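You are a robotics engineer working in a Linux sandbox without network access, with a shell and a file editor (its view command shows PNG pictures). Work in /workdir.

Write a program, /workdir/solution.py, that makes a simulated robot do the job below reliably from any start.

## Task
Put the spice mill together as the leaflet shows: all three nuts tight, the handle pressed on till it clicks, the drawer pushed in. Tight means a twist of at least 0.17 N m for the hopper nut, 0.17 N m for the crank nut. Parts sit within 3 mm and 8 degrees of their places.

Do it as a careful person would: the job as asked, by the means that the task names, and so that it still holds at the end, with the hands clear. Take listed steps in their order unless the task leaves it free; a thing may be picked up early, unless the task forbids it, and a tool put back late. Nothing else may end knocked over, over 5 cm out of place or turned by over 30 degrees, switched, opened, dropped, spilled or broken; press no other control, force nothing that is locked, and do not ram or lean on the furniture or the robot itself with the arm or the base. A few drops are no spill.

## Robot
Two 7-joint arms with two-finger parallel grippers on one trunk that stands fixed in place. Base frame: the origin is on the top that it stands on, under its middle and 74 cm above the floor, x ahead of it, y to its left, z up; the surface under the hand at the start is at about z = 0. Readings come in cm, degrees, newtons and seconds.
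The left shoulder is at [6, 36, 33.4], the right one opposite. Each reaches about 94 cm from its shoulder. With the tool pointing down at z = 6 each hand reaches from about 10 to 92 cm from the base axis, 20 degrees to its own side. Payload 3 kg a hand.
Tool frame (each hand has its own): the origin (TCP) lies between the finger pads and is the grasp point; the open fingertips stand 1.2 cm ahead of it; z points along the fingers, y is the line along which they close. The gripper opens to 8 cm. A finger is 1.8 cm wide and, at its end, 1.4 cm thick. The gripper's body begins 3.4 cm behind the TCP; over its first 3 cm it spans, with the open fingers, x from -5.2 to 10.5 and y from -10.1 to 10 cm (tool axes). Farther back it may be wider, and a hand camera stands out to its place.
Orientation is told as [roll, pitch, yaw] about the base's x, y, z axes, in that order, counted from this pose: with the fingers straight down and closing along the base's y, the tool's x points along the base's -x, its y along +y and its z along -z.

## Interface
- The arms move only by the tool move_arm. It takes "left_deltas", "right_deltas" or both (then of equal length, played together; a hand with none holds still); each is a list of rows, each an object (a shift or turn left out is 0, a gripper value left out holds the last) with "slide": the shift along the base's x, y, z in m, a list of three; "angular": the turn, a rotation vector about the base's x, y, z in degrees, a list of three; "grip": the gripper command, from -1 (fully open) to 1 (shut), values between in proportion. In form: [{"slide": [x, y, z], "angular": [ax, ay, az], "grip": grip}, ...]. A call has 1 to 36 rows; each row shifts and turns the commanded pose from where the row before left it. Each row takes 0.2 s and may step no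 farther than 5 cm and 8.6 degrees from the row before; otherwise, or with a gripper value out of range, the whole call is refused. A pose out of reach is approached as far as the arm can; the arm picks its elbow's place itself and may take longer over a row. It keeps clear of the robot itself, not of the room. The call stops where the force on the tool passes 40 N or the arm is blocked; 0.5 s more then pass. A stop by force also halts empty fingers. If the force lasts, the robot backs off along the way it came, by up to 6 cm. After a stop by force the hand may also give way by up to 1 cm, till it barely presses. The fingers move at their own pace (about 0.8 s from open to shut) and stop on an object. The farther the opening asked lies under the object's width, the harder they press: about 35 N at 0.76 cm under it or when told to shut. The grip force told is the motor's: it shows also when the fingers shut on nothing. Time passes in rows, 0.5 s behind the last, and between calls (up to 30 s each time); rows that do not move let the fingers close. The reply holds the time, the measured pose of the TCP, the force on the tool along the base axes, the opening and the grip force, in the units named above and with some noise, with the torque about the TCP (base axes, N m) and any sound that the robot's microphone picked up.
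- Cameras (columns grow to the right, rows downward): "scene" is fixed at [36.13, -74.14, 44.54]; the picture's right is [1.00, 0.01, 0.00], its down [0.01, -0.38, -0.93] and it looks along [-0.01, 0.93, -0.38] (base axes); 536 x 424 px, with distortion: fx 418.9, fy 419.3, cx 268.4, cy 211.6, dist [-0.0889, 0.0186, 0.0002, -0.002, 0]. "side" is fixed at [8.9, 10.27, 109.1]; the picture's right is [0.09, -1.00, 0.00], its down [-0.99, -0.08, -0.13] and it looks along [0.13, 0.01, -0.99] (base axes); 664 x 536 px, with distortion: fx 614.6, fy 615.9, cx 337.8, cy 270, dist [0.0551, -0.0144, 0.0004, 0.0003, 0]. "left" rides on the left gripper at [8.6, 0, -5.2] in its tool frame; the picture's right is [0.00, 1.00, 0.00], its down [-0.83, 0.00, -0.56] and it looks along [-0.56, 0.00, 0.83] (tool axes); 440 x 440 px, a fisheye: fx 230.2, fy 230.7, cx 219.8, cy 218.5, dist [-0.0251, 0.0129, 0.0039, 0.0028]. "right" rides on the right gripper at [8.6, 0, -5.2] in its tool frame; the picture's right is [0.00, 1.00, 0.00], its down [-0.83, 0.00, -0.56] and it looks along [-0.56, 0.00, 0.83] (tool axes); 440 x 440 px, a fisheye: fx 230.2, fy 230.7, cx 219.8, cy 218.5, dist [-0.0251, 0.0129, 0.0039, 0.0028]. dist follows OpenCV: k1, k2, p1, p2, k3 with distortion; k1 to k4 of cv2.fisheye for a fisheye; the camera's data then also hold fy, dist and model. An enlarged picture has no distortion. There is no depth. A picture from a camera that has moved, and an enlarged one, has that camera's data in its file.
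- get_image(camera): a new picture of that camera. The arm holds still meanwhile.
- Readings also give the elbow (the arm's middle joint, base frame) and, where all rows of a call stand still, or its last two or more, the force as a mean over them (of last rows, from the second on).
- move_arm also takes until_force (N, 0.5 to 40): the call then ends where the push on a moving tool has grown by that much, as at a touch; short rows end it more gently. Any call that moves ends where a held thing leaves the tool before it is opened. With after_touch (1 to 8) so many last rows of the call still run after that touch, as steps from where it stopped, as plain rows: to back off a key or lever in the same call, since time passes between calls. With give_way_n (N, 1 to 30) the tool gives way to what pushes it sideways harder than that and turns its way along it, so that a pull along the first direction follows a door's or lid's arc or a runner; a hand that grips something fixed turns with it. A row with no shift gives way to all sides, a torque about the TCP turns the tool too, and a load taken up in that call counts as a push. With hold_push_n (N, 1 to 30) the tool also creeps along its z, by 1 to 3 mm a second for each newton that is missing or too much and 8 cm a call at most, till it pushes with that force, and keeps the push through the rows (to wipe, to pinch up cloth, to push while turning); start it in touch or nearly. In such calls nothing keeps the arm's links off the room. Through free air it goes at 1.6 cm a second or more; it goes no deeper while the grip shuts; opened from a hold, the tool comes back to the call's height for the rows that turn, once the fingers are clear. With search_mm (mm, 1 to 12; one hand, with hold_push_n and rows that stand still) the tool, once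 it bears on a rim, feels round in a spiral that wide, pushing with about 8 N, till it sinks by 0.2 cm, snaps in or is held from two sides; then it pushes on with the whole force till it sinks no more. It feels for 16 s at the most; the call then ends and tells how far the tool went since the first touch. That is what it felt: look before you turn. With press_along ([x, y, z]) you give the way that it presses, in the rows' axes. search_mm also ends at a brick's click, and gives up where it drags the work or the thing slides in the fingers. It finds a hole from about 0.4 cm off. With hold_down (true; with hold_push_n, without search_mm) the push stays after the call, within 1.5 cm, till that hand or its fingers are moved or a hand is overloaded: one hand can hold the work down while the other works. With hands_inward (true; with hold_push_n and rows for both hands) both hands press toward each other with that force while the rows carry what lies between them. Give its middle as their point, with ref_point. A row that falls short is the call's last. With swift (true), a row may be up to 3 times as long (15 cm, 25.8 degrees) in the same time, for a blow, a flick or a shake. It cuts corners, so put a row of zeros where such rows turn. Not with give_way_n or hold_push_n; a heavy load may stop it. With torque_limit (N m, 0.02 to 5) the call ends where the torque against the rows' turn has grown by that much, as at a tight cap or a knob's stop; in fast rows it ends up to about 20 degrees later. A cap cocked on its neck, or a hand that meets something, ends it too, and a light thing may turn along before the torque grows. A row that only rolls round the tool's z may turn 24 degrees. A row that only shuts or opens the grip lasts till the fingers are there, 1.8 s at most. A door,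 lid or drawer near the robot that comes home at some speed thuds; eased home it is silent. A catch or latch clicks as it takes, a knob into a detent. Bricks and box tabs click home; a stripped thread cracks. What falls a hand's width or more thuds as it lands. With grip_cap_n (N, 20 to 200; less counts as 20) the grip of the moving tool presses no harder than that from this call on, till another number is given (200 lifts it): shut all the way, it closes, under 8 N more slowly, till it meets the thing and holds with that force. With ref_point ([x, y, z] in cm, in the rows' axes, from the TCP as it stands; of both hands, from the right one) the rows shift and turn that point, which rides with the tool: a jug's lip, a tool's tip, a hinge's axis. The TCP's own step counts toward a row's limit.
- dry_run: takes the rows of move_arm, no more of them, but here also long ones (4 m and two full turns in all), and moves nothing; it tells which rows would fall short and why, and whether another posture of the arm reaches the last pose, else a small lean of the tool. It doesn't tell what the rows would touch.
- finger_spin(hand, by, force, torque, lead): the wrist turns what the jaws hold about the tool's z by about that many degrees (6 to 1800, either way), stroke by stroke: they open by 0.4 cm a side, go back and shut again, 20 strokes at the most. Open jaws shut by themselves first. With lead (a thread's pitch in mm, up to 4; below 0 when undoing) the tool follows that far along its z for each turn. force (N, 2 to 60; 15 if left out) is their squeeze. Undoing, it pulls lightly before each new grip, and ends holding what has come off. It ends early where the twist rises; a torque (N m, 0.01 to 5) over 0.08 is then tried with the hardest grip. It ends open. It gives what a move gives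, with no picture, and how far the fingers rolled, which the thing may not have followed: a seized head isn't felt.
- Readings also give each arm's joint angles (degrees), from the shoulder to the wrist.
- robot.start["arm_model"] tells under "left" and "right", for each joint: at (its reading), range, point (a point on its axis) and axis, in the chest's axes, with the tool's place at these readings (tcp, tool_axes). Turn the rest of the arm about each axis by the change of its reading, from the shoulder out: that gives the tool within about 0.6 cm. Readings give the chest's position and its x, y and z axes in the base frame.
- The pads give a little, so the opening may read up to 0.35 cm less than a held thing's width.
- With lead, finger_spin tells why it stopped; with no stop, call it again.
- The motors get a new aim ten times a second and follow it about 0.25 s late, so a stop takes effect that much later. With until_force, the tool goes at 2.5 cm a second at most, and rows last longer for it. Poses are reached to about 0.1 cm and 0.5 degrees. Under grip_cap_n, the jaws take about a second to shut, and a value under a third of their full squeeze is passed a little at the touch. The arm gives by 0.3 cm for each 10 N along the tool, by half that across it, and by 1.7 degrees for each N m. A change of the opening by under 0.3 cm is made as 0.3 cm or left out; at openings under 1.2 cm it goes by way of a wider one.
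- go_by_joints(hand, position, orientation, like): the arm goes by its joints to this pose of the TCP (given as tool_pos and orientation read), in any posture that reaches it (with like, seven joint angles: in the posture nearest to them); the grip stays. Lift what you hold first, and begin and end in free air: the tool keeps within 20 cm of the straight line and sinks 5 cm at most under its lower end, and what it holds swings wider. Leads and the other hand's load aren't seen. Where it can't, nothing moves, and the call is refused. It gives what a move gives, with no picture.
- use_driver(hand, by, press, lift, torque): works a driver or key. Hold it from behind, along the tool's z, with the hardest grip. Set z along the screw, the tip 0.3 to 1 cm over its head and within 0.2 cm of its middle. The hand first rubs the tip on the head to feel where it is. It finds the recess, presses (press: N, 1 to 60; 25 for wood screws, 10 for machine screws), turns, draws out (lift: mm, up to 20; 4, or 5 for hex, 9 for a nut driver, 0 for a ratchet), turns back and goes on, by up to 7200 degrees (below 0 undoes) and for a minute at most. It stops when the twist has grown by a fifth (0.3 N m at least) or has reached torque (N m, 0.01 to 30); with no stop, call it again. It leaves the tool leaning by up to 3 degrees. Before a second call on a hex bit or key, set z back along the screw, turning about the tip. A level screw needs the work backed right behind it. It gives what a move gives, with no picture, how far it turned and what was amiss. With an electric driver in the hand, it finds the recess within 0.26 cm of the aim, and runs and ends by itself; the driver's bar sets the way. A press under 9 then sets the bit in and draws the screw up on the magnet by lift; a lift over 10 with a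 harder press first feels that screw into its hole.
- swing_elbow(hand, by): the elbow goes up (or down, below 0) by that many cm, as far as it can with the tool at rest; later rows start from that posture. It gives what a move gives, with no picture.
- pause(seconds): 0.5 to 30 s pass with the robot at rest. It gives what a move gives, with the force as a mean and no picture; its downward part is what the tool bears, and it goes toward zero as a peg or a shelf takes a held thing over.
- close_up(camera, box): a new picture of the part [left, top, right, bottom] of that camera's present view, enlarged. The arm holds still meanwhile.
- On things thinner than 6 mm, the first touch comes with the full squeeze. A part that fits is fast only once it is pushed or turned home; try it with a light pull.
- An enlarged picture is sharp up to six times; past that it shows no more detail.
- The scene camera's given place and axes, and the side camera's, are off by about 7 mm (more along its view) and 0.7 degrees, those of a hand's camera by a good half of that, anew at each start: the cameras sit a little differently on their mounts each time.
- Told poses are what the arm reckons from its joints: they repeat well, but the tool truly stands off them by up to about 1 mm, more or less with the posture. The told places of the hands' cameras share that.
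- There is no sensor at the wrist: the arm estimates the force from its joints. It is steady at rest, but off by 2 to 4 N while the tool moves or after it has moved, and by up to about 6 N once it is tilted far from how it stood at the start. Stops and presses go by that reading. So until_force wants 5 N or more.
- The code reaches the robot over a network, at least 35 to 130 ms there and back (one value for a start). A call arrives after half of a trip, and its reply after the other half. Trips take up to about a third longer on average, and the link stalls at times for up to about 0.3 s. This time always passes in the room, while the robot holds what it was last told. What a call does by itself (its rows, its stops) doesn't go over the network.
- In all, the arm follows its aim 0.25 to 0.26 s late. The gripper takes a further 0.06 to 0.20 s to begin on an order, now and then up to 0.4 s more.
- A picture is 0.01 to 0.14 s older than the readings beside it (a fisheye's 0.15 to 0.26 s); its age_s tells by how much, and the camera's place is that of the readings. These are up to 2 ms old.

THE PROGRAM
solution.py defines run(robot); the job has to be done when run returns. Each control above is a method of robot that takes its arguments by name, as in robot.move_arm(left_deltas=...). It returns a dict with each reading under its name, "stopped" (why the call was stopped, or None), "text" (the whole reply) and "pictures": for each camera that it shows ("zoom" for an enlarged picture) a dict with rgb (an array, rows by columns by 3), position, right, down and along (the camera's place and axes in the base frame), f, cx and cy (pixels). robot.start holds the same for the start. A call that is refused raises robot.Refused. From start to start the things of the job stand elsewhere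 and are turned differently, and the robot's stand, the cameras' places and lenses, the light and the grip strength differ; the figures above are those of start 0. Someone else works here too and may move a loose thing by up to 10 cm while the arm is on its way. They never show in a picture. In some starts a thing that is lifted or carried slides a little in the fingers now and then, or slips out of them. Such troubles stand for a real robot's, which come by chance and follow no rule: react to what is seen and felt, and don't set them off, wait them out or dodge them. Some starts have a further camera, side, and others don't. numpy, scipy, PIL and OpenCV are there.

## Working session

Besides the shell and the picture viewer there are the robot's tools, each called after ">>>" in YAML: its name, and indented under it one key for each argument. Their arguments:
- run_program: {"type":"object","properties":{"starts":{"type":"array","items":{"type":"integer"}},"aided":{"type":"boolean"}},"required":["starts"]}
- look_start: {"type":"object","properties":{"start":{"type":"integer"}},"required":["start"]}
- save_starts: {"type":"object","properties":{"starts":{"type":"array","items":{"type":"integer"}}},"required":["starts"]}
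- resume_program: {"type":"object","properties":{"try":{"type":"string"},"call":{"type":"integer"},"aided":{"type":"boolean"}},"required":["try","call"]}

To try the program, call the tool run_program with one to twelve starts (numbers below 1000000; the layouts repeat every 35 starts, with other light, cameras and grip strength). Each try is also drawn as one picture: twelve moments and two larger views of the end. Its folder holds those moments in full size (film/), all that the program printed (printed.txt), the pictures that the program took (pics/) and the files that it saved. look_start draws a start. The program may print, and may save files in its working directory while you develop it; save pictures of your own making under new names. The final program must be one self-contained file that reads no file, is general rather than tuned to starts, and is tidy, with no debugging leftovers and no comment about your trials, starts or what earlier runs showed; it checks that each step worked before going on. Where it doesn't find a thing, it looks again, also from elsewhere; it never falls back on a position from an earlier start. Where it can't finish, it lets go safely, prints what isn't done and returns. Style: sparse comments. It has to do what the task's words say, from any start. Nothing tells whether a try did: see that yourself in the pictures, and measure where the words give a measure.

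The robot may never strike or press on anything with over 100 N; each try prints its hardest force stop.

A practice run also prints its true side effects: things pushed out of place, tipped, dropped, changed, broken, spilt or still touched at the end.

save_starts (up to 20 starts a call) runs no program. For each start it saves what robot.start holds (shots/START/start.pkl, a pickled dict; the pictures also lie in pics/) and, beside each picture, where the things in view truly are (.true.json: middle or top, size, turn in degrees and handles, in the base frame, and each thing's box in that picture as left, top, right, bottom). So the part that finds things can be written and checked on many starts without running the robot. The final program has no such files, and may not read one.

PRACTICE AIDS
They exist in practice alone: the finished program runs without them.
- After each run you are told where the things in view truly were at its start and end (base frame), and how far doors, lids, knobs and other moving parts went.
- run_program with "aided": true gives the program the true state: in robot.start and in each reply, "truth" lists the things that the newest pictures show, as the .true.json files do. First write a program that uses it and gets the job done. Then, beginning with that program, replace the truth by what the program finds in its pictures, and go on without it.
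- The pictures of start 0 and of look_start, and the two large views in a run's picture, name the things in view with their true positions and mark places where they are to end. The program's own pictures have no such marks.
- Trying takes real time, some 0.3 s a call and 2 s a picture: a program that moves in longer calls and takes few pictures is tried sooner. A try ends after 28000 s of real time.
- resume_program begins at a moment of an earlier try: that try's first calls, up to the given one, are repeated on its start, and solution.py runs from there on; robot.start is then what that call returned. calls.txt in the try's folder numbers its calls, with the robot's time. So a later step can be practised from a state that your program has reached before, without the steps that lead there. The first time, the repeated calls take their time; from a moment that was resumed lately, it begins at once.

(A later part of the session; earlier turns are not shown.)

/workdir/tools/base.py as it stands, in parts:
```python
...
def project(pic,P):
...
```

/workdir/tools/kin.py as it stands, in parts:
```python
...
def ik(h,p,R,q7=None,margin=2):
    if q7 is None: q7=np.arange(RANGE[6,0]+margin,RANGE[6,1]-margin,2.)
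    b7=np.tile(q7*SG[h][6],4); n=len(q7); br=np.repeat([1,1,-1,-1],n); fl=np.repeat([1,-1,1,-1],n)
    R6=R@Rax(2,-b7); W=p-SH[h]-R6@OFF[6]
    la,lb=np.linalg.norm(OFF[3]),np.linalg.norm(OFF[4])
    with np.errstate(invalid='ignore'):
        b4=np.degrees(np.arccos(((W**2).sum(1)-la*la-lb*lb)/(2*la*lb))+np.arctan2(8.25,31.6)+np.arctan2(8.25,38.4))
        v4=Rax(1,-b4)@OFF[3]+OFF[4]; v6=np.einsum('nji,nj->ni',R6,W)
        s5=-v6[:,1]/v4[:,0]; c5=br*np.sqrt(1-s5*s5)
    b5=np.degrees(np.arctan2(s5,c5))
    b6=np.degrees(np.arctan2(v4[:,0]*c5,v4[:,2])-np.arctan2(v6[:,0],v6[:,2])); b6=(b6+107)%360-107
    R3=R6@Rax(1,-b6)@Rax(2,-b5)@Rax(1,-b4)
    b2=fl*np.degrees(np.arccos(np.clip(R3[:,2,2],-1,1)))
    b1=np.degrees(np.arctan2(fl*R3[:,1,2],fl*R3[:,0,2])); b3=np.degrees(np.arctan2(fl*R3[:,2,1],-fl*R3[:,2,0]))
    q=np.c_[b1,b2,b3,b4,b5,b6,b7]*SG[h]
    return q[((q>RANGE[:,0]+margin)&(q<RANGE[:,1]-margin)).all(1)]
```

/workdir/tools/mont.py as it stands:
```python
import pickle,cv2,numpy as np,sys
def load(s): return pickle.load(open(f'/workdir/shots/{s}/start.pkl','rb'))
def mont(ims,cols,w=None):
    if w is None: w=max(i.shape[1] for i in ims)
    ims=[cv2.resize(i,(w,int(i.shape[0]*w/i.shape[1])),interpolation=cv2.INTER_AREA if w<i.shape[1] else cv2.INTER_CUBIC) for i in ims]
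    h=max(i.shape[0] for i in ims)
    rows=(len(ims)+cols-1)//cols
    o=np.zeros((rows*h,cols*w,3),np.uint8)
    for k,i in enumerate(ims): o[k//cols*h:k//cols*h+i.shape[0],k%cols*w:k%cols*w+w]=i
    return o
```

View /workdir/v/m1.png

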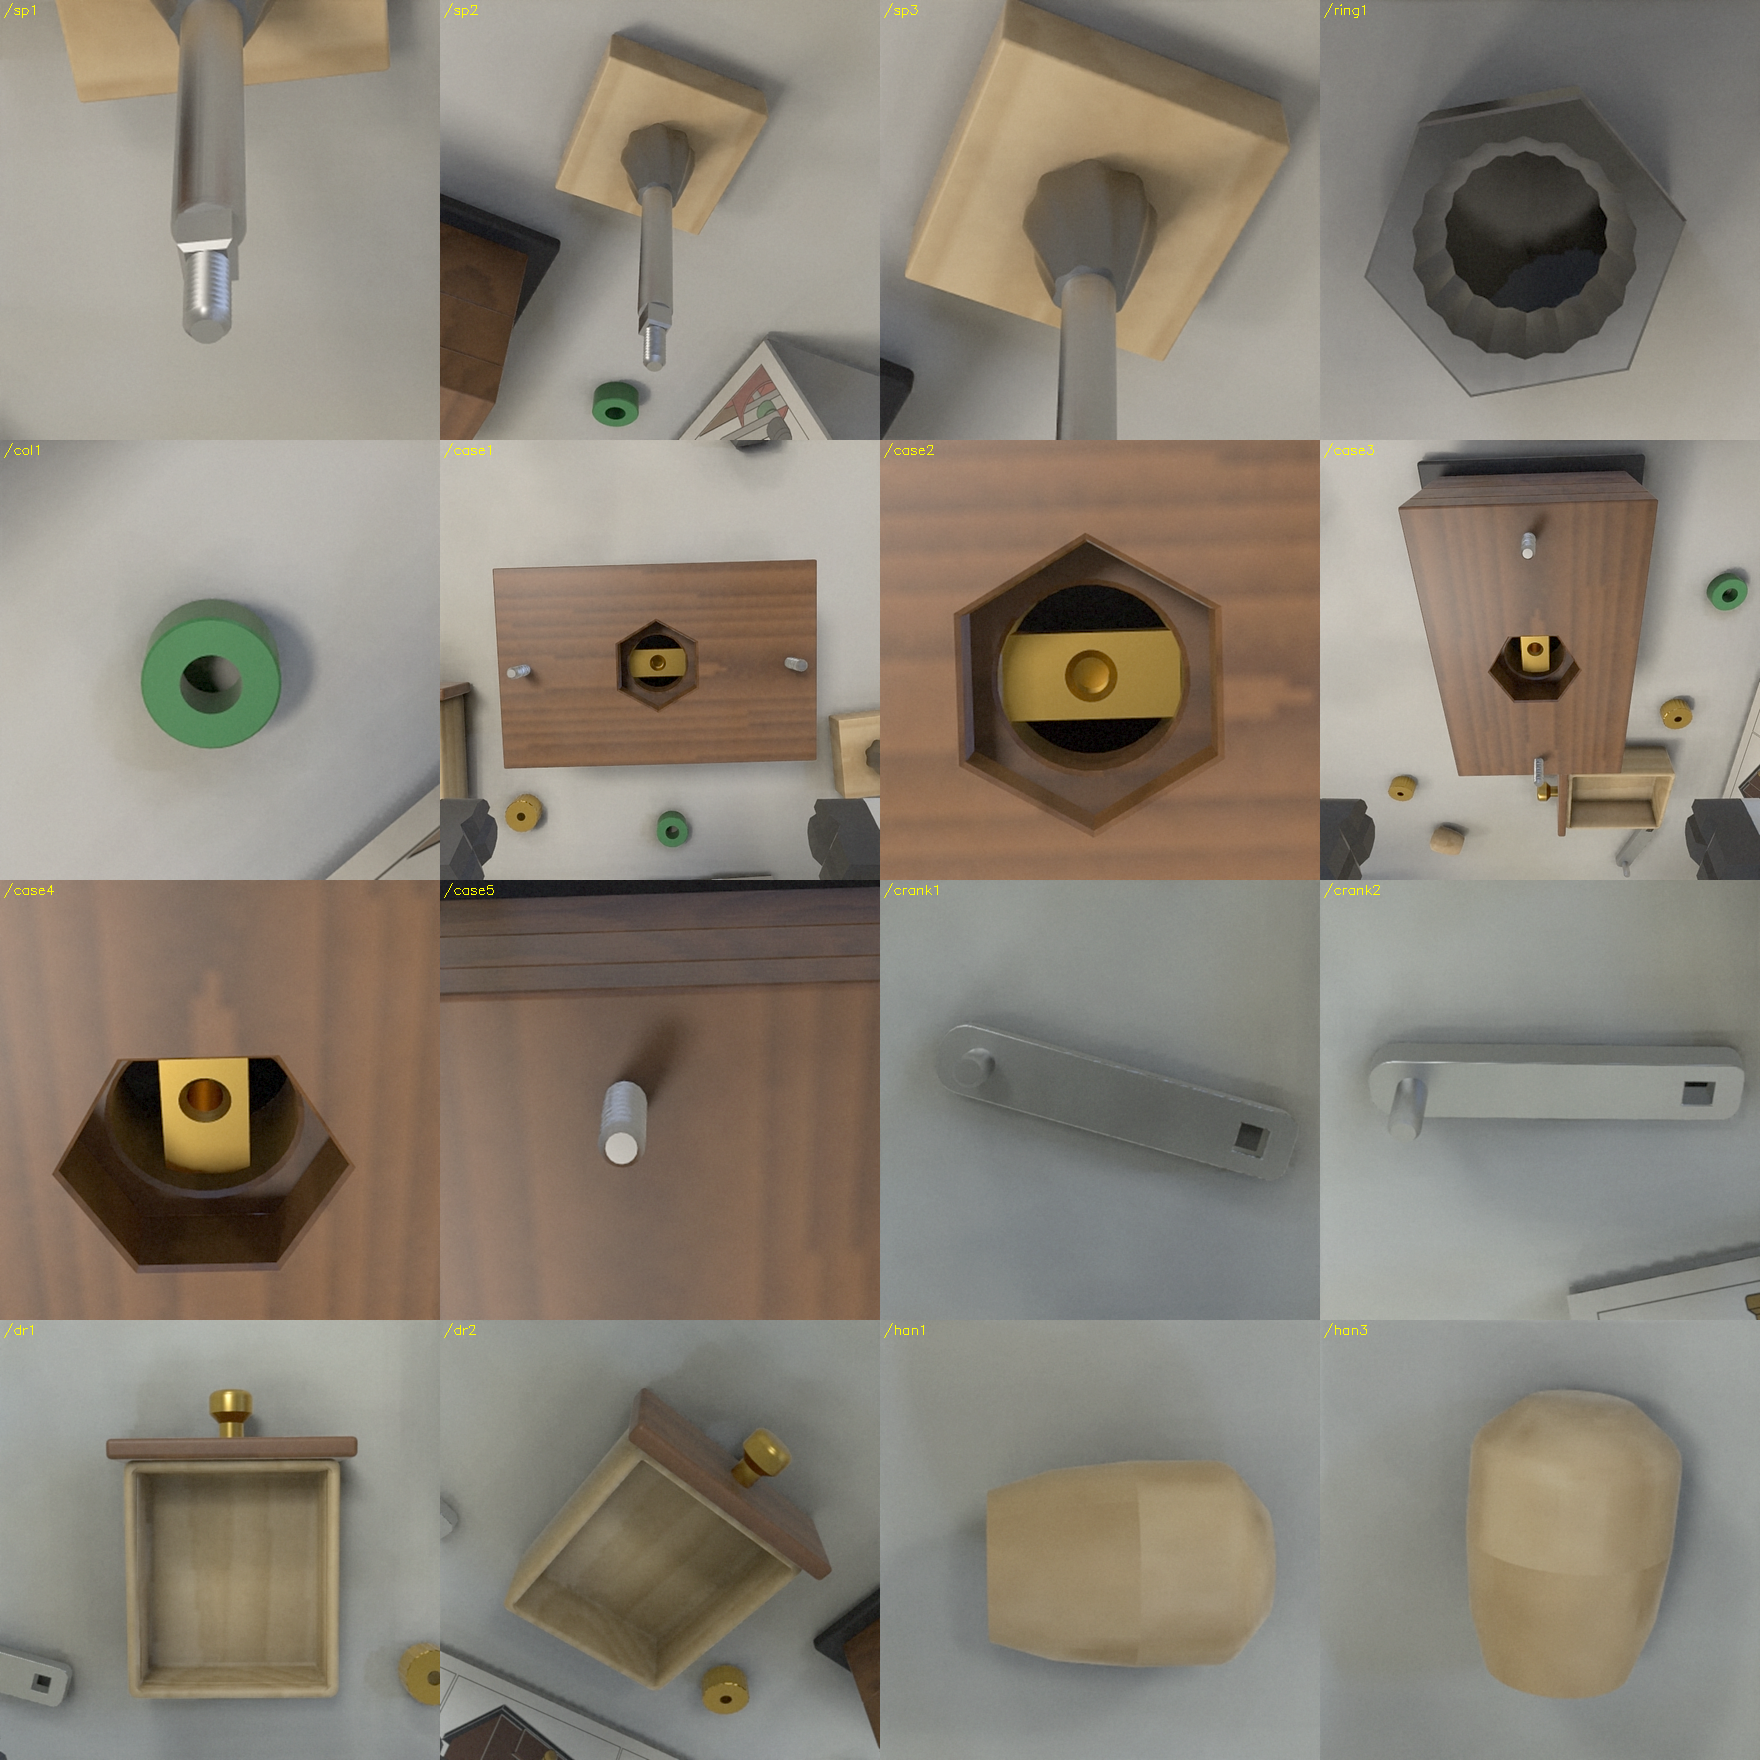

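View /workdir/v/m.png

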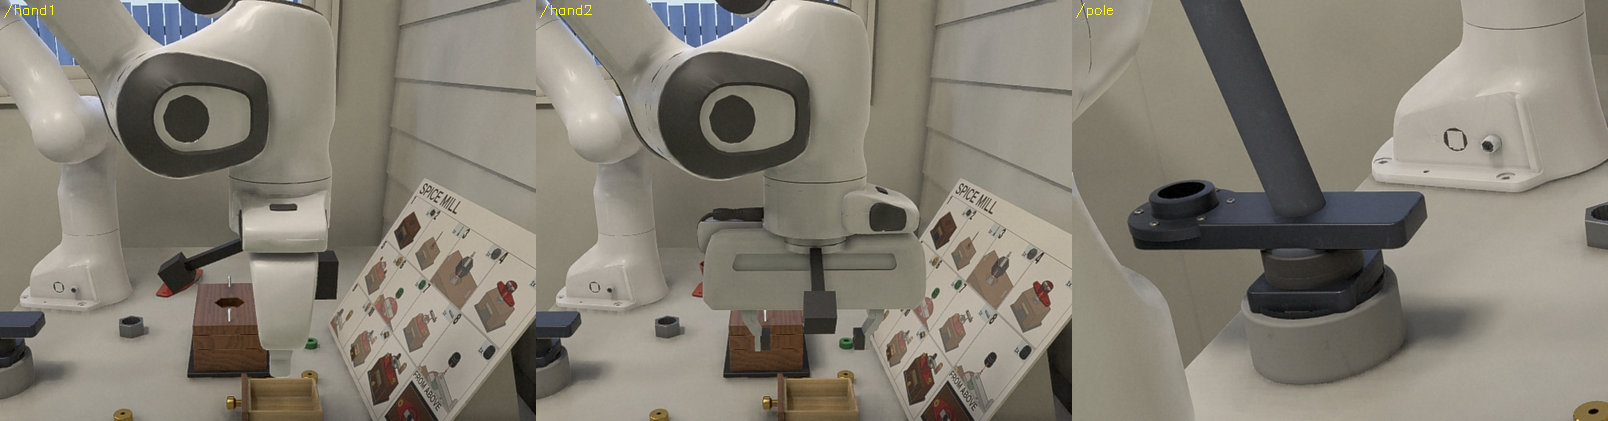

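```bash
cd /workdir; mkdir -p src; cat > src/a_geom.py <<'E'
"""Assembles the spice mill with two arms. Lengths are in cm, angles in degrees."""
import itertools
import time

import cv2
import numpy as np
from scipy.spatial.transform import Rotation

X, Y, Z = np.eye(3)
DOWN = np.diag([-1.0, 1.0, -1.0, 1.0])
HANDS = ('left', 'right')


class Failed(Exception):
    """A step did not work out."""


# ---------------------------------------------------------------- geometry

def norm(v):
    return np.linalg.norm(v, axis=-1)


def unit(v):
    return v / (norm(v)[..., None] + 1e-12)


def wrap(angle, period=360):
    return (angle + period / 2) % period - period / 2


def about(axis, angle):
    """Rotation matrices about the coordinate axis 0, 1 or 2."""
    a = np.radians(angle)
    j, k = (axis + 1) % 3, (axis + 2) % 3
    R = np.zeros(np.shape(a) + (3, 3))
    R[..., axis, axis] = 1
    R[..., j, j] = R[..., k, k] = np.cos(a)
    R[..., k, j] = np.sin(a)
    R[..., j, k] = -np.sin(a)
    return R


def frame(p, R):
    T = np.eye(4)
    T[:3, :3], T[:3, 3] = R, p
    return T


def at(x=0.0, y=0.0, z=0.0, yaw=0.0, pitch=0.0, roll=0.0):
    return frame((x, y, z), about(2, yaw) @ about(1, pitch) @ about(0, roll))


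def inv(T):
    return frame(-T[:3, 3] @ T[:3, :3], T[:3, :3].T)


def apply(T, points):
    return np.asarray(points, float) @ T[:3, :3].T + T[:3, 3]


def shifted(T, by):
    return frame(T[:3, 3] + by, T[:3, :3])


def turn(vector):
    return Rotation.from_rotvec(vector, degrees=True).as_matrix()


def turn_between(A, B):
    return Rotation.from_matrix(B[:3, :3] @ A[:3, :3].T).as_rotvec(degrees=True)


def angle_between(a, b):
    return np.degrees(np.arctan2(norm(np.cross(a, b)), np.dot(a, b)))


def heading(v):
    return np.degrees(np.arctan2(v[1], v[0]))


def yaw_of(T):
    return heading(T[:3, 0])


def blend(A, B, s):
    return frame(A[:3, 3] + s * (B[:3, 3] - A[:3, 3]), turn(s * turn_between(A, B)) @ A[:3, :3])

E
cat > src/b_arm.py <<'E'

# ---------------------------------------------------------------- arm model

LINKS = np.array([[0, 0, 0], [0, 0, 0], [0, 0, 0], [8.25, 0, 31.6], [-8.25, 0, 38.4], [0, 0, 0], [-8.8, 0, 20.7]])


def bead(a, b, radius, count):
    return [(*p, radius) for p in np.linspace(a, b, count)]


# Spheres (x, y, z, radius) in the frame of each joint; the last frame is the tool's.
LINK_SPHERES = {
    0: bead((0, -6, 0), (0, 6, 0), 6.8, 3),
    2: bead((0, 0, 9), (0, 0, 22), 6.5, 3),
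    3: bead((0, -5.5, 0), (0, 5.5, 0), 6.8, 3) + bead((-8.25, 0, 8), (-8.25, 0, 16), 6.5, 2),
    4: bead((0, 2.5, -16), (0, 6, -7), 5.2, 3) + bead((0, -0.5, 0), (0, 7, 0), 5.4, 3),
    6: bead((0, 0, -24.5), (0, 0, -14), 5.0, 3) + bead((0, -6, -12.5), (0, 6, -12.5), 3.6, 2)
    + bead((0, -7.3, -8.2), (0, 7.3, -8.2), 3.4, 6) + bead((0, -8.4, -5.3), (0, 8.4, -5.3), 2.3, 11)
    + [(-3.6, 0, -7.6, 2.4), (5.5, 0, -8.2, 1.6), (9.2, 0, -6.2, 2.0)],
}
OWNER = np.concatenate([[link] * len(spheres) for link, spheres in LINK_SPHERES.items()])
LINK_RADII = np.concatenate([np.array(spheres)[:, 3] for spheres in LINK_SPHERES.values()])


def finger_spheres(width):
    shape = [(-0.4, 0.7, 0.6, 0.7), (0.4, 0.7, 0.6, 0.7), (0, 0.9, -0.6, 1.0), (0, 1.5, -2.2, 1.3)]
    return np.array([(x, side * (width / 2 + y), z, r) for side in (-1, 1) for x, y, z, r in shape])


class Kinematics:
    def __init__(self, model, chest):
        self.shoulder = chest + model['point'][0]
        self.range = np.array(model['range'], float)
        self.sign = np.where(np.arange(7) % 2, 1.0, np.sign(model['axis'][0][2]))

    def frames(self, q):
        b = np.asarray(q, float) * self.sign
        p, R, out = self.shoulder + np.zeros(b.shape[:-1] + (3,)), np.eye(3), []
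        for i in range(7):
            p = p + R @ LINKS[i]
            R = R @ about(2 - i % 2, b[..., i])
            out.append((p, R))
        return out

    def tool(self, q):
        return frame(*self.frames(q)[-1])

    def slack(self, q):
        return np.minimum(q - self.range[:, 0], self.range[:, 1] - q)

    def postures(self, T, step=3.0):
        """All joint angles that put the tool at T, sampled along the last joint."""
        last = np.arange(*self.range[6], step) * self.sign[6]
        b7 = np.tile(last, 4)
        wrist_side, shoulder_side = np.repeat([[1, 1, -1, -1], [1, -1, 1, -1]], len(last), axis=1)
        R6 = T[:3, :3] @ about(2, -b7)
        wrist = T[:3, 3] - self.shoulder - R6 @ LINKS[6]
        upper, fore = norm(LINKS[3]), norm(LINKS[4])
        with np.errstate(invalid='ignore'):
            b4 = np.degrees(np.arccos((norm(wrist) ** 2 - upper ** 2 - fore ** 2) / (2 * upper * fore)))
            b4 += angle_between(LINKS[3], LINKS[4])
            v4 = about(1, -b4) @ LINKS[3] + LINKS[4]
            v6 = np.einsum('nji,nj->ni', R6, wrist)
            sin5 = -v6[:, 1] / v4[:, 0]
            cos5 = wrist_side * np.sqrt(1 - sin5 ** 2)
        b5 = np.degrees(np.arctan2(sin5, cos5))
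        b6 = np.degrees(np.arctan2(v4[:, 0] * cos5, v4[:, 2]) - np.arctan2(v6[:, 0], v6[:, 2]))
        b6 = wrap(b6 - 70) + 70
        R3 = R6 @ about(1, -b6) @ about(2, -b5) @ about(1, -b4) * shoulder_side[:, None, None]
        b1 = np.degrees(np.arctan2(R3[:, 1, 2], R3[:, 0, 2]))
        b2 = shoulder_side * np.degrees(np.arccos(np.clip(R3[:, 2, 2] * shoulder_side, -1, 1)))
        b3 = np.degrees(np.arctan2(R3[:, 2, 1], -R3[:, 2, 0]))
        q = np.c_[b1, b2, b3, b4, b5, b6, b7] * self.sign
        return q[(self.slack(q) > 2).all(1) & (b6 < 150)]

    def awkwardness(self, q):
        near_limit = np.maximum(0, 1 - self.slack(q) / [20, 20, 20, 10, 20, 15, 20]) ** 2
        stretched = np.maximum(0, 65 - q[..., 3]) / 25
        return (q[..., 2] / 70) ** 2 + (q[..., 4] / 110) ** 2 + 2 * near_limit.sum(-1) + stretched ** 2

    def spheres(self, q, extra):
        """Centres and radii that cover the arm, with extra spheres riding on the tool."""
        frames = self.frames(np.atleast_2d(q))
        centres = []
        for link, spheres in (*LINK_SPHERES.items(), (6, extra)):
            p, R = frames[link]
            centres.append(p[:, None] + np.asarray(spheres)[:, :3] @ R.transpose(0, 2, 1))
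        return np.concatenate(centres, 1), np.r_[LINK_RADII, extra[:, 3]]


def block(T, half, rounding=0.0):
    """A box about T with rounded upright edges; a cylinder where the rounding is its half width."""
    return T, np.array(half, float), rounding


def block_distance(blk, points):
    T, half, rounding = blk
    d = np.abs((points - T[:3, 3]) @ T[:3, :3]) - half
    dx, dy = d[..., 0] + rounding, d[..., 1] + rounding
    flat = np.hypot(np.maximum(dx, 0), np.maximum(dy, 0)) + np.minimum(np.maximum(dx, dy), 0) - rounding
    return np.hypot(np.maximum(flat, 0), np.maximum(d[..., 2], 0)) + np.minimum(np.maximum(flat, d[..., 2]), 0)


def stand_blocks(shoulders):
    blocks = [block(at(z=5), (5.8, 5.8, 5), 5.8), block(at(-2.5, 0, 11.3), (11, 3.2, 2.2)),
              block(at(-14, 0, 48, pitch=-21), (2.2, 2.2, 40), 2.2)]
    for x, y, _ in shoulders:
        blocks += [block(at(x, y, 14), (6.3, 6.3, 14), 6.3), block(at(x - 3.5, y, 5), (10.5, 7.5, 5), 5),
                   block(at(x - 4, y, 0.8), (11.5, 9.6, 0.8), 4)]
    return blocks


class Room:
    """What one arm has to keep clear of, and the search for postures and paths in it."""

    def __init__(self, arm, extra, blocks, stand, other):
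        self.arm, self.extra, self.blocks, self.stand, self.other = arm, extra, blocks, stand, other

    def clearance(self, q):
        c, r = self.arm.spheres(q, self.extra)
        owner = np.r_[OWNER, [7] * len(self.extra)]
        gap = np.where(owner < 7, c[..., 2] - r, 9.0)
        for blk in self.blocks:
            gap = np.minimum(gap, block_distance(blk, c) - r)
        gap -= np.where(owner < 6, 1.5, 0.0)
        far, near = owner >= 3, owner <= 2
        for blk in self.stand:
            gap[:, far] = np.minimum(gap[:, far], block_distance(blk, c[:, far]) - r[far] - 0.3)
        wrist = (owner >= 4) & (np.arange(len(r)) > np.argmax(owner == 4) + 1)
        own = norm(c[:, wrist, None] - c[:, None, near]) - r[wrist, None] - r[near]
        oc, orad = self.other
        square = (c ** 2).sum(-1)[..., None] + (oc ** 2).sum(-1) - 2 * c @ oc.T
        other = np.sqrt(np.maximum(square, 0)) - r[:, None] - orad - 1.0
        return np.minimum(gap.min(1), np.minimum(own.min((1, 2)), other.min((1, 2))))

    def follow(self, poses, start=None, roomy=1.5):
        """Best continuous postures through these tool poses as (cost, postures), or None."""
        steps = [poses[0]]
        for A, B in zip(poses, poses[1:]):
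            count = int(max(norm(B[:3, 3] - A[:3, 3]) / 3, norm(turn_between(A, B)) / 15)) + 1
            steps += [blend(A, B, (i + 1) / count) for i in range(count)]
        chain = self.arm.postures(steps[0], 6.0) if start is None else np.array([start])
        chain = chain[np.argsort(self.arm.awkwardness(chain))[:40], None]
        for T in steps[1:]:
            options = self.arm.postures(T)
            if not len(options) or not len(chain):
                return None
            jump = norm(chain[:, -1, None] - options)
            chain = np.concatenate([chain, options[jump.argmin(1), None]], 1)[jump.min(1) < 32]
        if not len(chain):
            return None
        cost = self.arm.awkwardness(chain).max(1)
        order = np.argsort(cost)
        for pick in (order[:3], order[3::2]):
            if len(pick):
                gap = self.clearance(chain[pick].reshape(-1, 7)).reshape(len(pick), -1).min(1)
                total = np.where(gap > 0, cost[pick] + 2 * np.maximum(0, 1 - gap / roomy) ** 2, np.inf)
                if np.isfinite(total.min()):
                    return total.min(), chain[pick[total.argmin()]]
        return None

    def path(self, start, goal, margin=2.0):
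        """Joint waypoints from start to goal."""
        ends = np.minimum(self.clearance(np.array([start, goal])) - 0.15, margin)

        def free(a, b):
            q = np.linspace(a, b, int(np.abs(b - a) @ [1, 1, 0.8, 0.8, 0.4, 0.4, 0.2] / 2) + 2)
            need = np.minimum(ends[0] + 0.04 * norm(q - start), ends[1] + 0.04 * norm(q - goal))
            need = np.minimum(need, margin)
            return all((self.clearance(q[s]) >= need[s]).all() for s in (slice(None, None, 7), slice(None)))

        if free(start, goal):
            return [goal]
        raised = [self.raised(q) for q in (start, goal)]
        for a, b in sorted(itertools.product(*raised), key=lambda ab: norm(ab[0] - start) + norm(ab[1] - goal)):
            if free(start, a) and free(b, goal) and free(a, b):
                return self.shortened([start, a, b, goal], free)
        return self.shortened(self.grow(start, goal, raised, free), free)

    def raised(self, q):
        T, out = self.arm.tool(q), [q]
        outward = unit((T[:3, 3] - self.arm.shoulder) * (1, 1, 0))
        for by in (6 * Z, 14 * Z, 24 * Z, 8 * Z + 10 * outward):
            options = self.arm.postures(shifted(T, by))
            if len(options):
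                out.append(options[norm(options - q).argmin()])
        return out

    def grow(self, start, goal, raised, free):
        """Two random trees that grow toward each other."""
        rng = np.random.default_rng(0)
        trees = [[(root, None)] + [(q, 0) for q in more[1:] if free(root, q)]
                 for root, more in zip((start, goal), raised)]

        def extend(tree, aim, steps):
            index = norm(np.array([q for q, _ in tree]) - aim).argmin()
            for _ in range(steps):
                q = tree[index][0]
                new = q + (aim - q) * min(1, 30 / (norm(aim - q) + 1e-9))
                if not free(q, new):
                    break
                tree.append((new, index))
                index = len(tree) - 1
                if norm(new - aim) < 1e-6:
                    break
            return index

        def branch(tree, index):
            return [] if index is None else [tree[index][0]] + branch(tree, tree[index][1])

        for i in range(700):
            aim = start + rng.uniform() * (goal - start) + rng.normal(0, 20 + i / 10, 7)
            aim = np.clip(aim, self.arm.range[:, 0] + 6, np.minimum(self.arm.range[:, 1] - 6, 168))
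            aim[5] = min(aim[5], 130)
            a, b = i % 2, 1 - i % 2
            tips = {a: extend(trees[a], aim, 2)}
            tips[b] = extend(trees[b], trees[a][tips[a]][0], 20)
            if norm(trees[0][tips[0]][0] - trees[1][tips[1]][0]) < 1e-6:
                return branch(trees[0], tips[0])[::-1] + branch(trees[1], tips[1])[1:]
        raise Failed('no free path')

    @staticmethod
    def shortened(points, free):
        out, i = [], 0
        while i < len(points) - 1:
            i = next(j for j in range(len(points) - 1, i, -1) if j == i + 1 or free(points[i], points[j]))
            out.append(points[i])
        return out

E
cat > tools/ov_arm.py <<'E'
import sys; sys.path.insert(0,'/workdir/tools')
from mont import *; from base import project
exec(open('/workdir/src/a_geom.py').read()+open('/workdir/src/b_arm.py').read())
ims=[]
for s,cam in ((6,'scene'),(11,'scene'),(3,'side'),(8,'side'),(26,'scene'),(13,'side')):
    d=load(s); pic=d['pictures'][cam]; im=cv2.resize((255*(pic['rgb'][:,:,::-1]/255.)**.7).astype(np.uint8),None,fx=2,fy=2)
    K={h:Kinematics(d['arm_model'][h],np.array(d['chest position'])) for h in HANDS}
    for h in HANDS:
        c,r=K[h].spheres(d[h+'_joint angles'],finger_spheres(8))
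        for p,rr in zip(c[0],r):
            z=(p-pic['position'])@pic['along']
            if z<10: continue
            u=project(pic,p)[0]*2; cv2.circle(im,tuple(u.astype(int)),int(2*rr*pic['f']/z),(0,0,255) if h=='left' else (255,0,0),1)
    for T,half,rd in stand_blocks([K[h].shoulder for h in HANDS]):
        a=np.radians(np.arange(0,360,10)+5); loop=np.c_[np.sign(np.cos(a))*(half[0]-rd)+rd*np.cos(a),np.sign(np.sin(a))*(half[1]-rd)+rd*np.sin(a)]
        for z in np.linspace(-half[2],half[2],2 if half[2]<20 else 9):
            cv2.polylines(im,[(project(pic,apply(T,np.c_[loop,np.full(36,z)]))*2).astype(np.int32)],True,(0,200,0),1)
    ims.append(im)
cv2.imwrite('/workdir/v/m.png',mont(ims,3,660))
E
python3 tools/ov_arm.py
```

```text
(no output)
```

View /workdir/v/m.png

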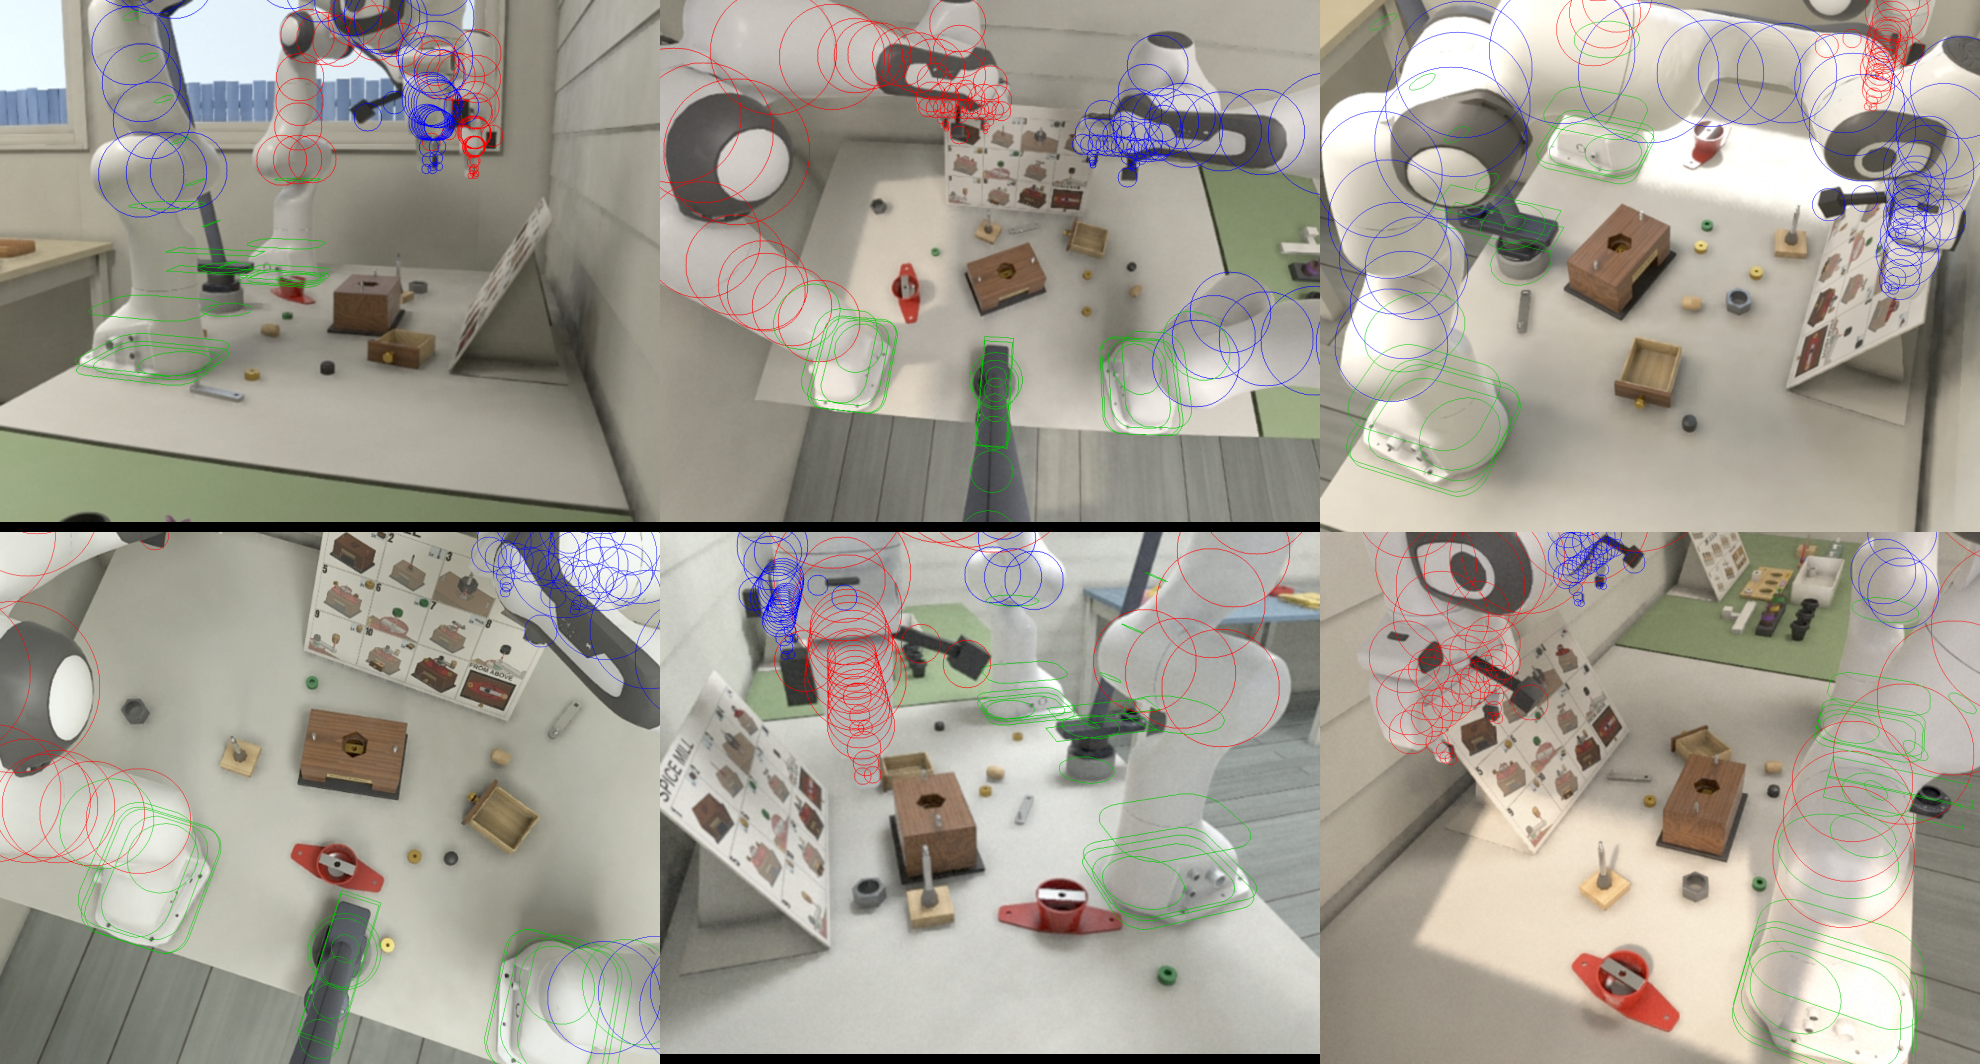

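```bash
cd /workdir; sed -i 's/block(at(-14, 0, 48, pitch=-21), (2.2, 2.2, 40), 2.2)/block(at(-12.8, 0, 48, pitch=-19.5), (2.5, 2.5, 40), 2.5)/; s/    4: bead((0, 2.5, -16), (0, 6, -7), 5.2, 3) + bead((0, -0.5, 0), (0, 7, 0), 5.4, 3),/    4: bead((0, 0, -16), (0, 0, -8), 7.0, 2) + bead((0, -6, 0), (0, 6, 0), 5.4, 4),/' src/b_arm.py
cat > src/c_eye.py <<'E'

# ---------------------------------------------------------------- pictures and model fitting

class View:
    """A picture with its camera; mount corrects the camera's told place."""

    def __init__(self, picture, mount=np.eye(4)):
        self.rgb = picture['rgb']
        axes = Rotation.from_matrix(np.c_[picture['right'], picture['down'], picture['along']]).as_matrix()
        self.told, self.mount = frame(picture['position'], axes), mount
        self.focal = np.array([picture['f'], picture.get('fy', picture['f'])])
        self.centre = np.array([picture['cx'], picture['cy']])
        self.lens, self.dist = picture.get('model'), picture.get('dist')
        self.size = np.array(self.rgb.shape[1::-1])
        self.slopes = {}

    @property
    def pose(self):
        return self.told @ self.mount

    def pixels(self, local):
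        xy, z = local[..., :2], local[..., 2:]
        if self.lens == 'fisheye':
            r = norm(xy)[..., None] + 1e-9
            t = np.arctan2(r, z)
            xy = xy / r * t * np.polyval([*self.dist[::-1], 1], t * t)
        else:
            xy = xy / np.maximum(z, 1e-3)
            if self.dist is not None:
                xy = xy * np.polyval([self.dist[1], self.dist[0], 1], np.minimum(norm(xy)[..., None] ** 2, 2))
        return xy * self.focal + self.centre

    def project(self, points):
        return self.pixels(apply(inv(self.pose), points))

    def inside(self, uv, border=3):
        return ((uv > border) & (uv < self.size - 1 - border)).all(-1)

    def slope(self, blur):
        """Colour gradients along the columns and the rows."""
        if blur not in self.slopes:
            image = cv2.GaussianBlur(np.log(self.rgb.astype(np.float32) + 25), (0, 0), blur)
            self.slopes[blur] = [cv2.Sobel(image, cv2.CV_32F, *d, scale=blur * 2.5 / 8) for d in ((1, 0), (0, 1))]
        return self.slopes[blur]

    def contrast(self, uv, normal, blur):
        """Step in log brightness across and along lines through these pixels."""
        gx, gy = (sample(g, uv) for g in self.slope(blur))
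        nx, ny = normal[..., :1], normal[..., 1:]
        return norm(gx * nx + gy * ny) / 3 ** 0.5, norm(gy * nx - gx * ny) / 3 ** 0.5


def sample(image, uv):
    flat = uv.reshape(-1, 2).astype(np.float32)
    padded = np.r_[flat, np.zeros((-len(flat) % 1024, 2), np.float32)].reshape(-1, 1024, 2)
    values = cv2.remap(image, padded, None, cv2.INTER_LINEAR)
    return values.reshape(-1, *image.shape[2:])[:len(flat)].reshape(uv.shape[:-1] + image.shape[2:])


def saturate(across, along, level=0.06):
    square = np.maximum(across - 0.7 * along, 0) ** 2
    return square / (square + level ** 2)


class Mesh:
    """Surfaces, each stretched over a list of closed loops with equally many points."""

    def __init__(self, *surfaces):
        triangles, edges, normals = [], [], []
        for loops in surfaces:
            a = np.array(loops, float)
            b = np.roll(a, -1, 1)
            n = np.cross(b[1:] - a[:-1], a[1:] - b[:-1])
            n = np.where(norm(n)[..., None] > 1e-9, unit(n), np.nan)
            triangles += [np.stack(t, 2).reshape(-1, 3, 3) for t in ((a[:-1], b[:-1], b[1:]), (a[:-1], b[1:], a[1:]))]
            for ends, sides in (((a[1:-1], b[1:-1]), (n[:-1], n[1:])), ((a[:-1], a[1:]), (np.roll(n, 1, 1), n))):
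                edges.append(np.stack(ends, 2).reshape(-1, 2, 3))
                normals.append(np.stack(sides, 2).reshape(-1, 2, 3))
        triangles, edges, normals = map(np.concatenate, (triangles, edges, normals))
        self.triangles = triangles[norm(np.cross(*(triangles[:, 1:] - triangles[:, :1]).transpose(1, 0, 2))) > 1e-6]
        bend = (normals[:, 0] * normals[:, 1]).sum(-1)
        keep = (bend < 0.9999) & (norm(edges[:, 1] - edges[:, 0]) > 1e-4)
        self.edges, self.normals, self.sharp = edges[keep], normals[keep], bend[keep] < 0.8
        self.points = np.unique(self.triangles.reshape(-1, 3).round(2), axis=0)

    def hides(self, eye, points):
        corners = (self.triangles - eye).transpose(0, 2, 1)
        corners = corners[np.abs(np.linalg.det(corners)) > 1e-6]
        rays = (points - eye).astype(np.float32)
        a, b, c = (rays @ row.T for row in np.linalg.inv(corners).astype(np.float32).transpose(1, 0, 2))
        return ((np.minimum(np.minimum(a, b), c) > -1e-4) & (a + b + c > 1 + 0.08 / norm(rays)[:, None])).any(1)

    def outline(self, eye, count):
        """Points on the creases and contours that show from eye, with their tangents."""
        facing = np.einsum('eij,ej->ei', self.normals, self.edges.mean(1) - eye)
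        edges = self.edges[self.sharp | (facing.prod(1) < 0)]
        edges = edges[~self.hides(eye, edges.mean(1)) | (norm(edges[:, 1] - edges[:, 0]) > 0.5)]
        run = edges[:, 1] - edges[:, 0]
        seen = norm(np.cross(run, unit(edges.mean(1) - eye))) + 1e-6
        end = np.cumsum(seen)
        s = (np.arange(count) + 0.5) * end[-1] / count
        i = np.searchsorted(end, s)
        points = edges[i, 1] - run[i] * ((end[i] - s) / seen[i])[:, None]
        keep = ~self.hides(eye, points)
        return points[keep], unit(run[i])[keep]


def traced(view, mesh, T, screens=(), count=300):
    """The part's outline in this view, less what the screens (mesh, pose) hide."""
    eye = view.pose[:3, 3]
    points, tangents = mesh.outline(apply(inv(T), eye), count)
    keep = view.inside(view.project(apply(T, points)))
    for screen, S in screens:
        keep &= ~screen.hides(apply(inv(S), eye), apply(inv(S) @ T, points))
    return points[keep], tangents[keep]


def drawn(view, T, points, tangents):
    uv = view.project(apply(T, points))
    run = unit(view.project(apply(T, points + 0.01 * tangents)) - uv)
    return uv, run[:, ::-1] * (1, -1)


def matched(view, uv, normal, reach):
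    """Offset to the likeliest edge on each normal, and its weight."""
    blur = 1.0 if reach < 5 else 2.0
    t = np.arange(-int(2.5 * reach / blur) - 2, int(2.5 * reach / blur) + 3) * blur
    across, along = view.contrast(uv[:, None] + t[:, None] * normal[:, None], normal[:, None], blur)
    peak = (across[:, 1:-1] >= across[:, 2:]) & (across[:, 1:-1] > across[:, :-2])
    worth = (saturate(across, along) * (1 + np.minimum(across, 0.5)) * np.exp(-t * t / 2 / reach ** 2))[:, 1:-1] * peak
    rows, i = np.arange(len(uv)), worth.argmax(1)
    a, b, c = (across[rows, i + k] for k in range(3))
    return t[i + 1] + blur * np.clip((a - c) / (2 * (a - 2 * b + c) - 1e-9), -0.5, 0.5), worth[rows, i]


def nudge(x):
    return frame(x[:3], turn(x[3:]))


def fit(views, mesh, pose_of, spread, reach=0.4, screens=(), count=300, mount_of=None, start=None):
    """Finds the parameters, each with this spread about zero, that lay the mesh on the views' edges.

    pose_of(x, view) gives the mesh's pose; returns x and the share of the outline that is seen.
    """
    spread = np.array(spread, float)
    x = np.zeros(len(spread)) if start is None else np.array(start, float)

    def pose(x, view):
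        if mount_of:
            view.mount = mount_of(x)
        return pose_of(x, view)

    for stage, share in enumerate((1, 0.7, 0.5, 0.35, 0.25, 0.15, 0.1, 0.05, 0.0, 0.0, 0.0)):
        if stage in (0, 4, 8):
            lines = [traced(v, mesh, pose(x, v), screens(v) if callable(screens) else screens, count) for v in views]
        H, g, found = np.diag(spread ** -2.0), -x / spread ** 2, [np.zeros(20)]
        for view, (points, tangents) in zip(views, lines):
            if len(points) < 5:
                continue
            T = pose(x, view)
            uv, normal = drawn(view, T, points, tangents)
            pixels = max(1.3, share * reach * view.focal[0] / norm(apply(T, points[0]) - view.pose[:3, 3]))
            offset, weight = matched(view, uv, normal, pixels)
            J = np.stack([((view.project(apply(pose(x + d, view), points)) - uv) * normal).sum(1) / 1e-3
                          for d in 1e-3 * np.eye(len(x))], 1)
            found.append(np.minimum(weight, 1))
            weight = weight * 60 / count / pixels ** 2
            H, g = H + J.T @ (J * weight[:, None]), g + J.T @ (weight * offset)
        x = x + np.linalg.solve(H, g)
    for view in views:
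        pose(x, view)
    return x, np.concatenate(found).mean()

E
cat > src/e_robot.py <<'E'

# ---------------------------------------------------------------- the robot

CAMERA = frame((8.6, 0, -5.2), unit(np.array([[0, 1, 0], [-0.827, 0, -0.562], [-0.562, 0, 0.827]])).T)


def opening(width):
    return float(np.clip(1 - width / 4, -1, 1))


class Hand:
    def __init__(self, cell, name):
        start = cell.robot.start
        self.cell, self.name = cell, name
        self.arm = Kinematics(start['arm_model'][name], np.array(start['chest position']))
        self.mount = np.eye(4)
        self.held, self.grasp = None, None

    def read(self, what):
        return np.array(self.cell.state[f'{self.name}_{what}'], float)

    @property
    def other(self):
        return next(hand for hand in self.cell.hands if hand is not self)

    @property
    def q(self):
        return self.read('joint angles')

    @property
    def width(self):
        return float(self.read('width'))

    @property
    def pose(self):
        roll, pitch, yaw = self.read('orientation')
        return at(*self.read('tool_pos'), yaw, pitch, roll) @ DOWN

    def riders(self, width=None, held=None, grasp=None):
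        spheres = finger_spheres(self.width if width is None else width)
        held, grasp = (self.held, self.grasp) if held is None else (held, grasp)
        if held is not None:
            spheres = np.r_[spheres, np.c_[apply(grasp, held.kind.spheres[:, :3]), held.kind.spheres[:, 3]]]
        return spheres

    def room(self, width=None, without=(), held=None, grasp=None, other_q=None):
        other = self.other
        centres, radii = other.arm.spheres(other.q if other_q is None else other_q, other.riders())
        return Room(self.arm, self.riders(width, held, grasp), self.cell.blocks(without), self.cell.stand,
                    (centres[0], radii))

    def rows(self, T, step=3.0, swing=7.0):
        now = self.pose
        shift, swivel = T[:3, 3] - now[:3, 3], turn_between(now, T)
        count = int(max(norm(shift) / step, norm(swivel) / swing)) + 1
        return [{'slide': list(shift / count / 100), 'angular': list(swivel / count)}] * count

    def play(self, rows, **options):
        for i in range(0, len(rows), 36):
            reply = self.cell.call('move_arm', **{f'{self.name}_deltas': rows[i:i + 36]}, **options)
            if reply['stopped']:
                break
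        return reply

    def line(self, T, step=3.0, swing=7.0, **options):
        return self.play(self.rows(T, step, swing), **options)

    def grip(self, width, **options):
        return self.play([{'grip': opening(width)}], **options)

    def hop(self, q, T=None):
        T = self.arm.tool(q) if T is None else T
        angles = Rotation.from_matrix((T @ DOWN)[:3, :3]).as_euler('xyz', degrees=True)
        reply = self.cell.call('go_by_joints', hand=self.name, position=T[:3, 3].tolist(),
                               orientation=angles.tolist(), like=q.tolist())
        if reply['stopped']:
            raise Failed(f"the {self.name} arm was stopped: {reply['stopped']}")

    def travel(self, goal, T=None, without=()):
        """Goes to these joint angles round whatever is in the way."""
        last = self.q
        for point in self.room(without=without).path(last, goal):
            count = int(np.abs(point - last)[:6].max() / 60) + 1
            for q in np.linspace(last, point, count + 1)[1:]:
                self.hop(q, T if np.allclose(q, goal) else None)
            last = point

    def picture(self):
        return View(self.cell.call('get_image', camera=self.name)['pictures'][self.name], self.mount)

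    def zoom(self, points, margin=1.0):
        """An enlarged picture that holds these points."""
        wide = self.cell.lenses[self.name]
        local = apply(inv(self.pose @ CAMERA @ self.mount), points)
        uv = wide.pixels(local)
        half = np.ptp(uv, axis=0).max() / 2 + margin * wide.focal[0] / norm(local).min()
        half = int(np.clip(half, wide.size[0] / 12, wide.size[0] * 0.33))
        middle = np.clip((uv.min(0) + uv.max(0)) / 2, half, wide.size - half).astype(int)
        box = [*(middle - half).tolist(), *(middle + half).tolist()]
        return View(self.cell.call('close_up', camera=self.name, box=box)['pictures']['zoom'], self.mount)


class Cell:
    """The robot and what it knows of the table."""

    def __init__(self, robot):
        self.robot, self.state = robot, robot.start
        self.hands = [Hand(self, name) for name in HANDS]
        self.stand = stand_blocks([hand.arm.shoulder for hand in self.hands])
        self.lenses = {name: View(picture) for name, picture in robot.start['pictures'].items()}
        self.parts = {}

    def call(self, control, **arguments):
        reply = getattr(self.robot, control)(**arguments)
        if 'left_tool_pos' in reply:
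            self.state = reply
        return reply

    def blocks(self, without=()):
        held = [hand.held for hand in self.hands]
        return [(part.pose @ T, half, rounding) for part in self.parts.values()
                if part.pose is not None and part not in without and part not in held
                for T, half, rounding in part.kind.blocks]

E
cat > tools/x_explore.py <<'E'
import pickle
class K_: pass
def run(robot):
    c=Cell(robot)
    th=robot.start['truth']; th=th['things'] if isinstance(th,dict) else th
    P={}
    for i,t in enumerate(th):
        p=K_(); p.kind=K_(); p.pose=at(*t['centre'],t['yaw']); h=np.array(t['size'])/2
        p.kind.blocks=[block(at(),h+.3)] if t['tilt']<10 else [block(at(),(2,2,1.5))]
        if 'leaflet' in t['name']: p.kind.blocks=[block(at(0,0,0,roll=-35),(21.5,1,16.5)),block(at(0,12,0),(60,1,60))]
        c.parts[i]=p; P.setdefault(t['name'],t)
    L,Rr=c.hands
    def park(h):
        T=at(38,48 if h is L else -48,42)@DOWN
        h.travel(h.room().follow([T])[1][0])
    park(L); park(Rr)
    data=[]
    def views(name,specs):
        t=P[name]; h=L if t['centre'][1]>0 else Rr
        for az,el,dist,zs in specs:
            best=None
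            for off in (0,12,-10):
              for roll in (0,30,-30,90,-90,180):
                Rc=(at(yaw=az+t['yaw'],pitch=el-55.8)@DOWN@CAMERA@at(yaw=roll,roll=off))[:3,:3]
                d=(at(yaw=az+t['yaw'],pitch=el-55.8)@DOWN@CAMERA)[:3,2]
                T=frame(apply(at(*t['centre'][:2],0,t['yaw']),zs[0][0])-d*dist,Rc)@inv(CAMERA)
                r=h.room().follow([T])
                if r and r[0]<3: best=r; break
              if best: break
            if not best: print('skip',name,az,el); continue
            try: h.travel(best[1][0],T)
            except (Failed,robot.Refused) as e: print(name,az,el,e); continue
            for p,rad in zs:
                v=h.zoom(apply(at(*t['centre'][:2],0,t['yaw']),[p]),rad)
                data.append(dict(name=name,hand=h.name,rgb=v.rgb,told=v.told,focal=v.focal,centre=v.centre,t=t,tool=h.pose))
                cv2.imwrite(f'x_{name.split()[-1]}_{len(data):03d}.png',v.rgb[:,:,::-1])
        park(h)
    t0=time.time()
    views('spice mill case',[(a,e,d,[((0,0,7),12),((0,0,7),3),((7,0,9.5),2),((-7,0,9.5),2)]) for a,e,d in ((0,56,24),(90,56,24),(180,56,24),(270,56,24),(45,88,22))]+[(a,e,26,[((0,-5,3),11),((0,-5,3),6)]) for a,e in ((90,30),(60,35),(120,35))])
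    views('mill hopper',[(a,e,d,[((0,0,2),9.5),((0,0,3),4.5),((7,0,.5),2.5)]) for a,e,d in ((0,50,20),(90,35,20),(180,50,20),(270,35,20),(45,88,20))])
    views('burr spindle',[(a,e,d,[((0,0,6.5),6.5),((0,0,10),2),((0,0,2.5),2.5)]) for a,e,d in ((0,35,20),(90,35,20),(135,45,20),(270,35,20),(45,88,22))])
    for n,rad,z in (('burr ring',3.2,1.2),('spindle collar',2,.6),('hopper nut',2,.6),('crank nut',2,1),('crank handle',2.4,1.3),('mill crank',5.3,.8),('mill drawer',8,2)):
        views(n,[(a,e,14+rad,[((0,0,z),rad)]+([((3.6,0,1),1.8),((-3.6,0,1),1.8)] if n=='mill crank' else [])) for a,e in ((0,40),(90,40),(180,40),(270,40),(45,88))])
    print('time',time.time()-t0,time.process_time())
    pickle.dump(data,open('data.pkl','wb'))
E
cat src/a_geom.py src/b_arm.py src/c_eye.py src/e_robot.py tools/x_explore.py > solution.py
```

```text
(no output)
```

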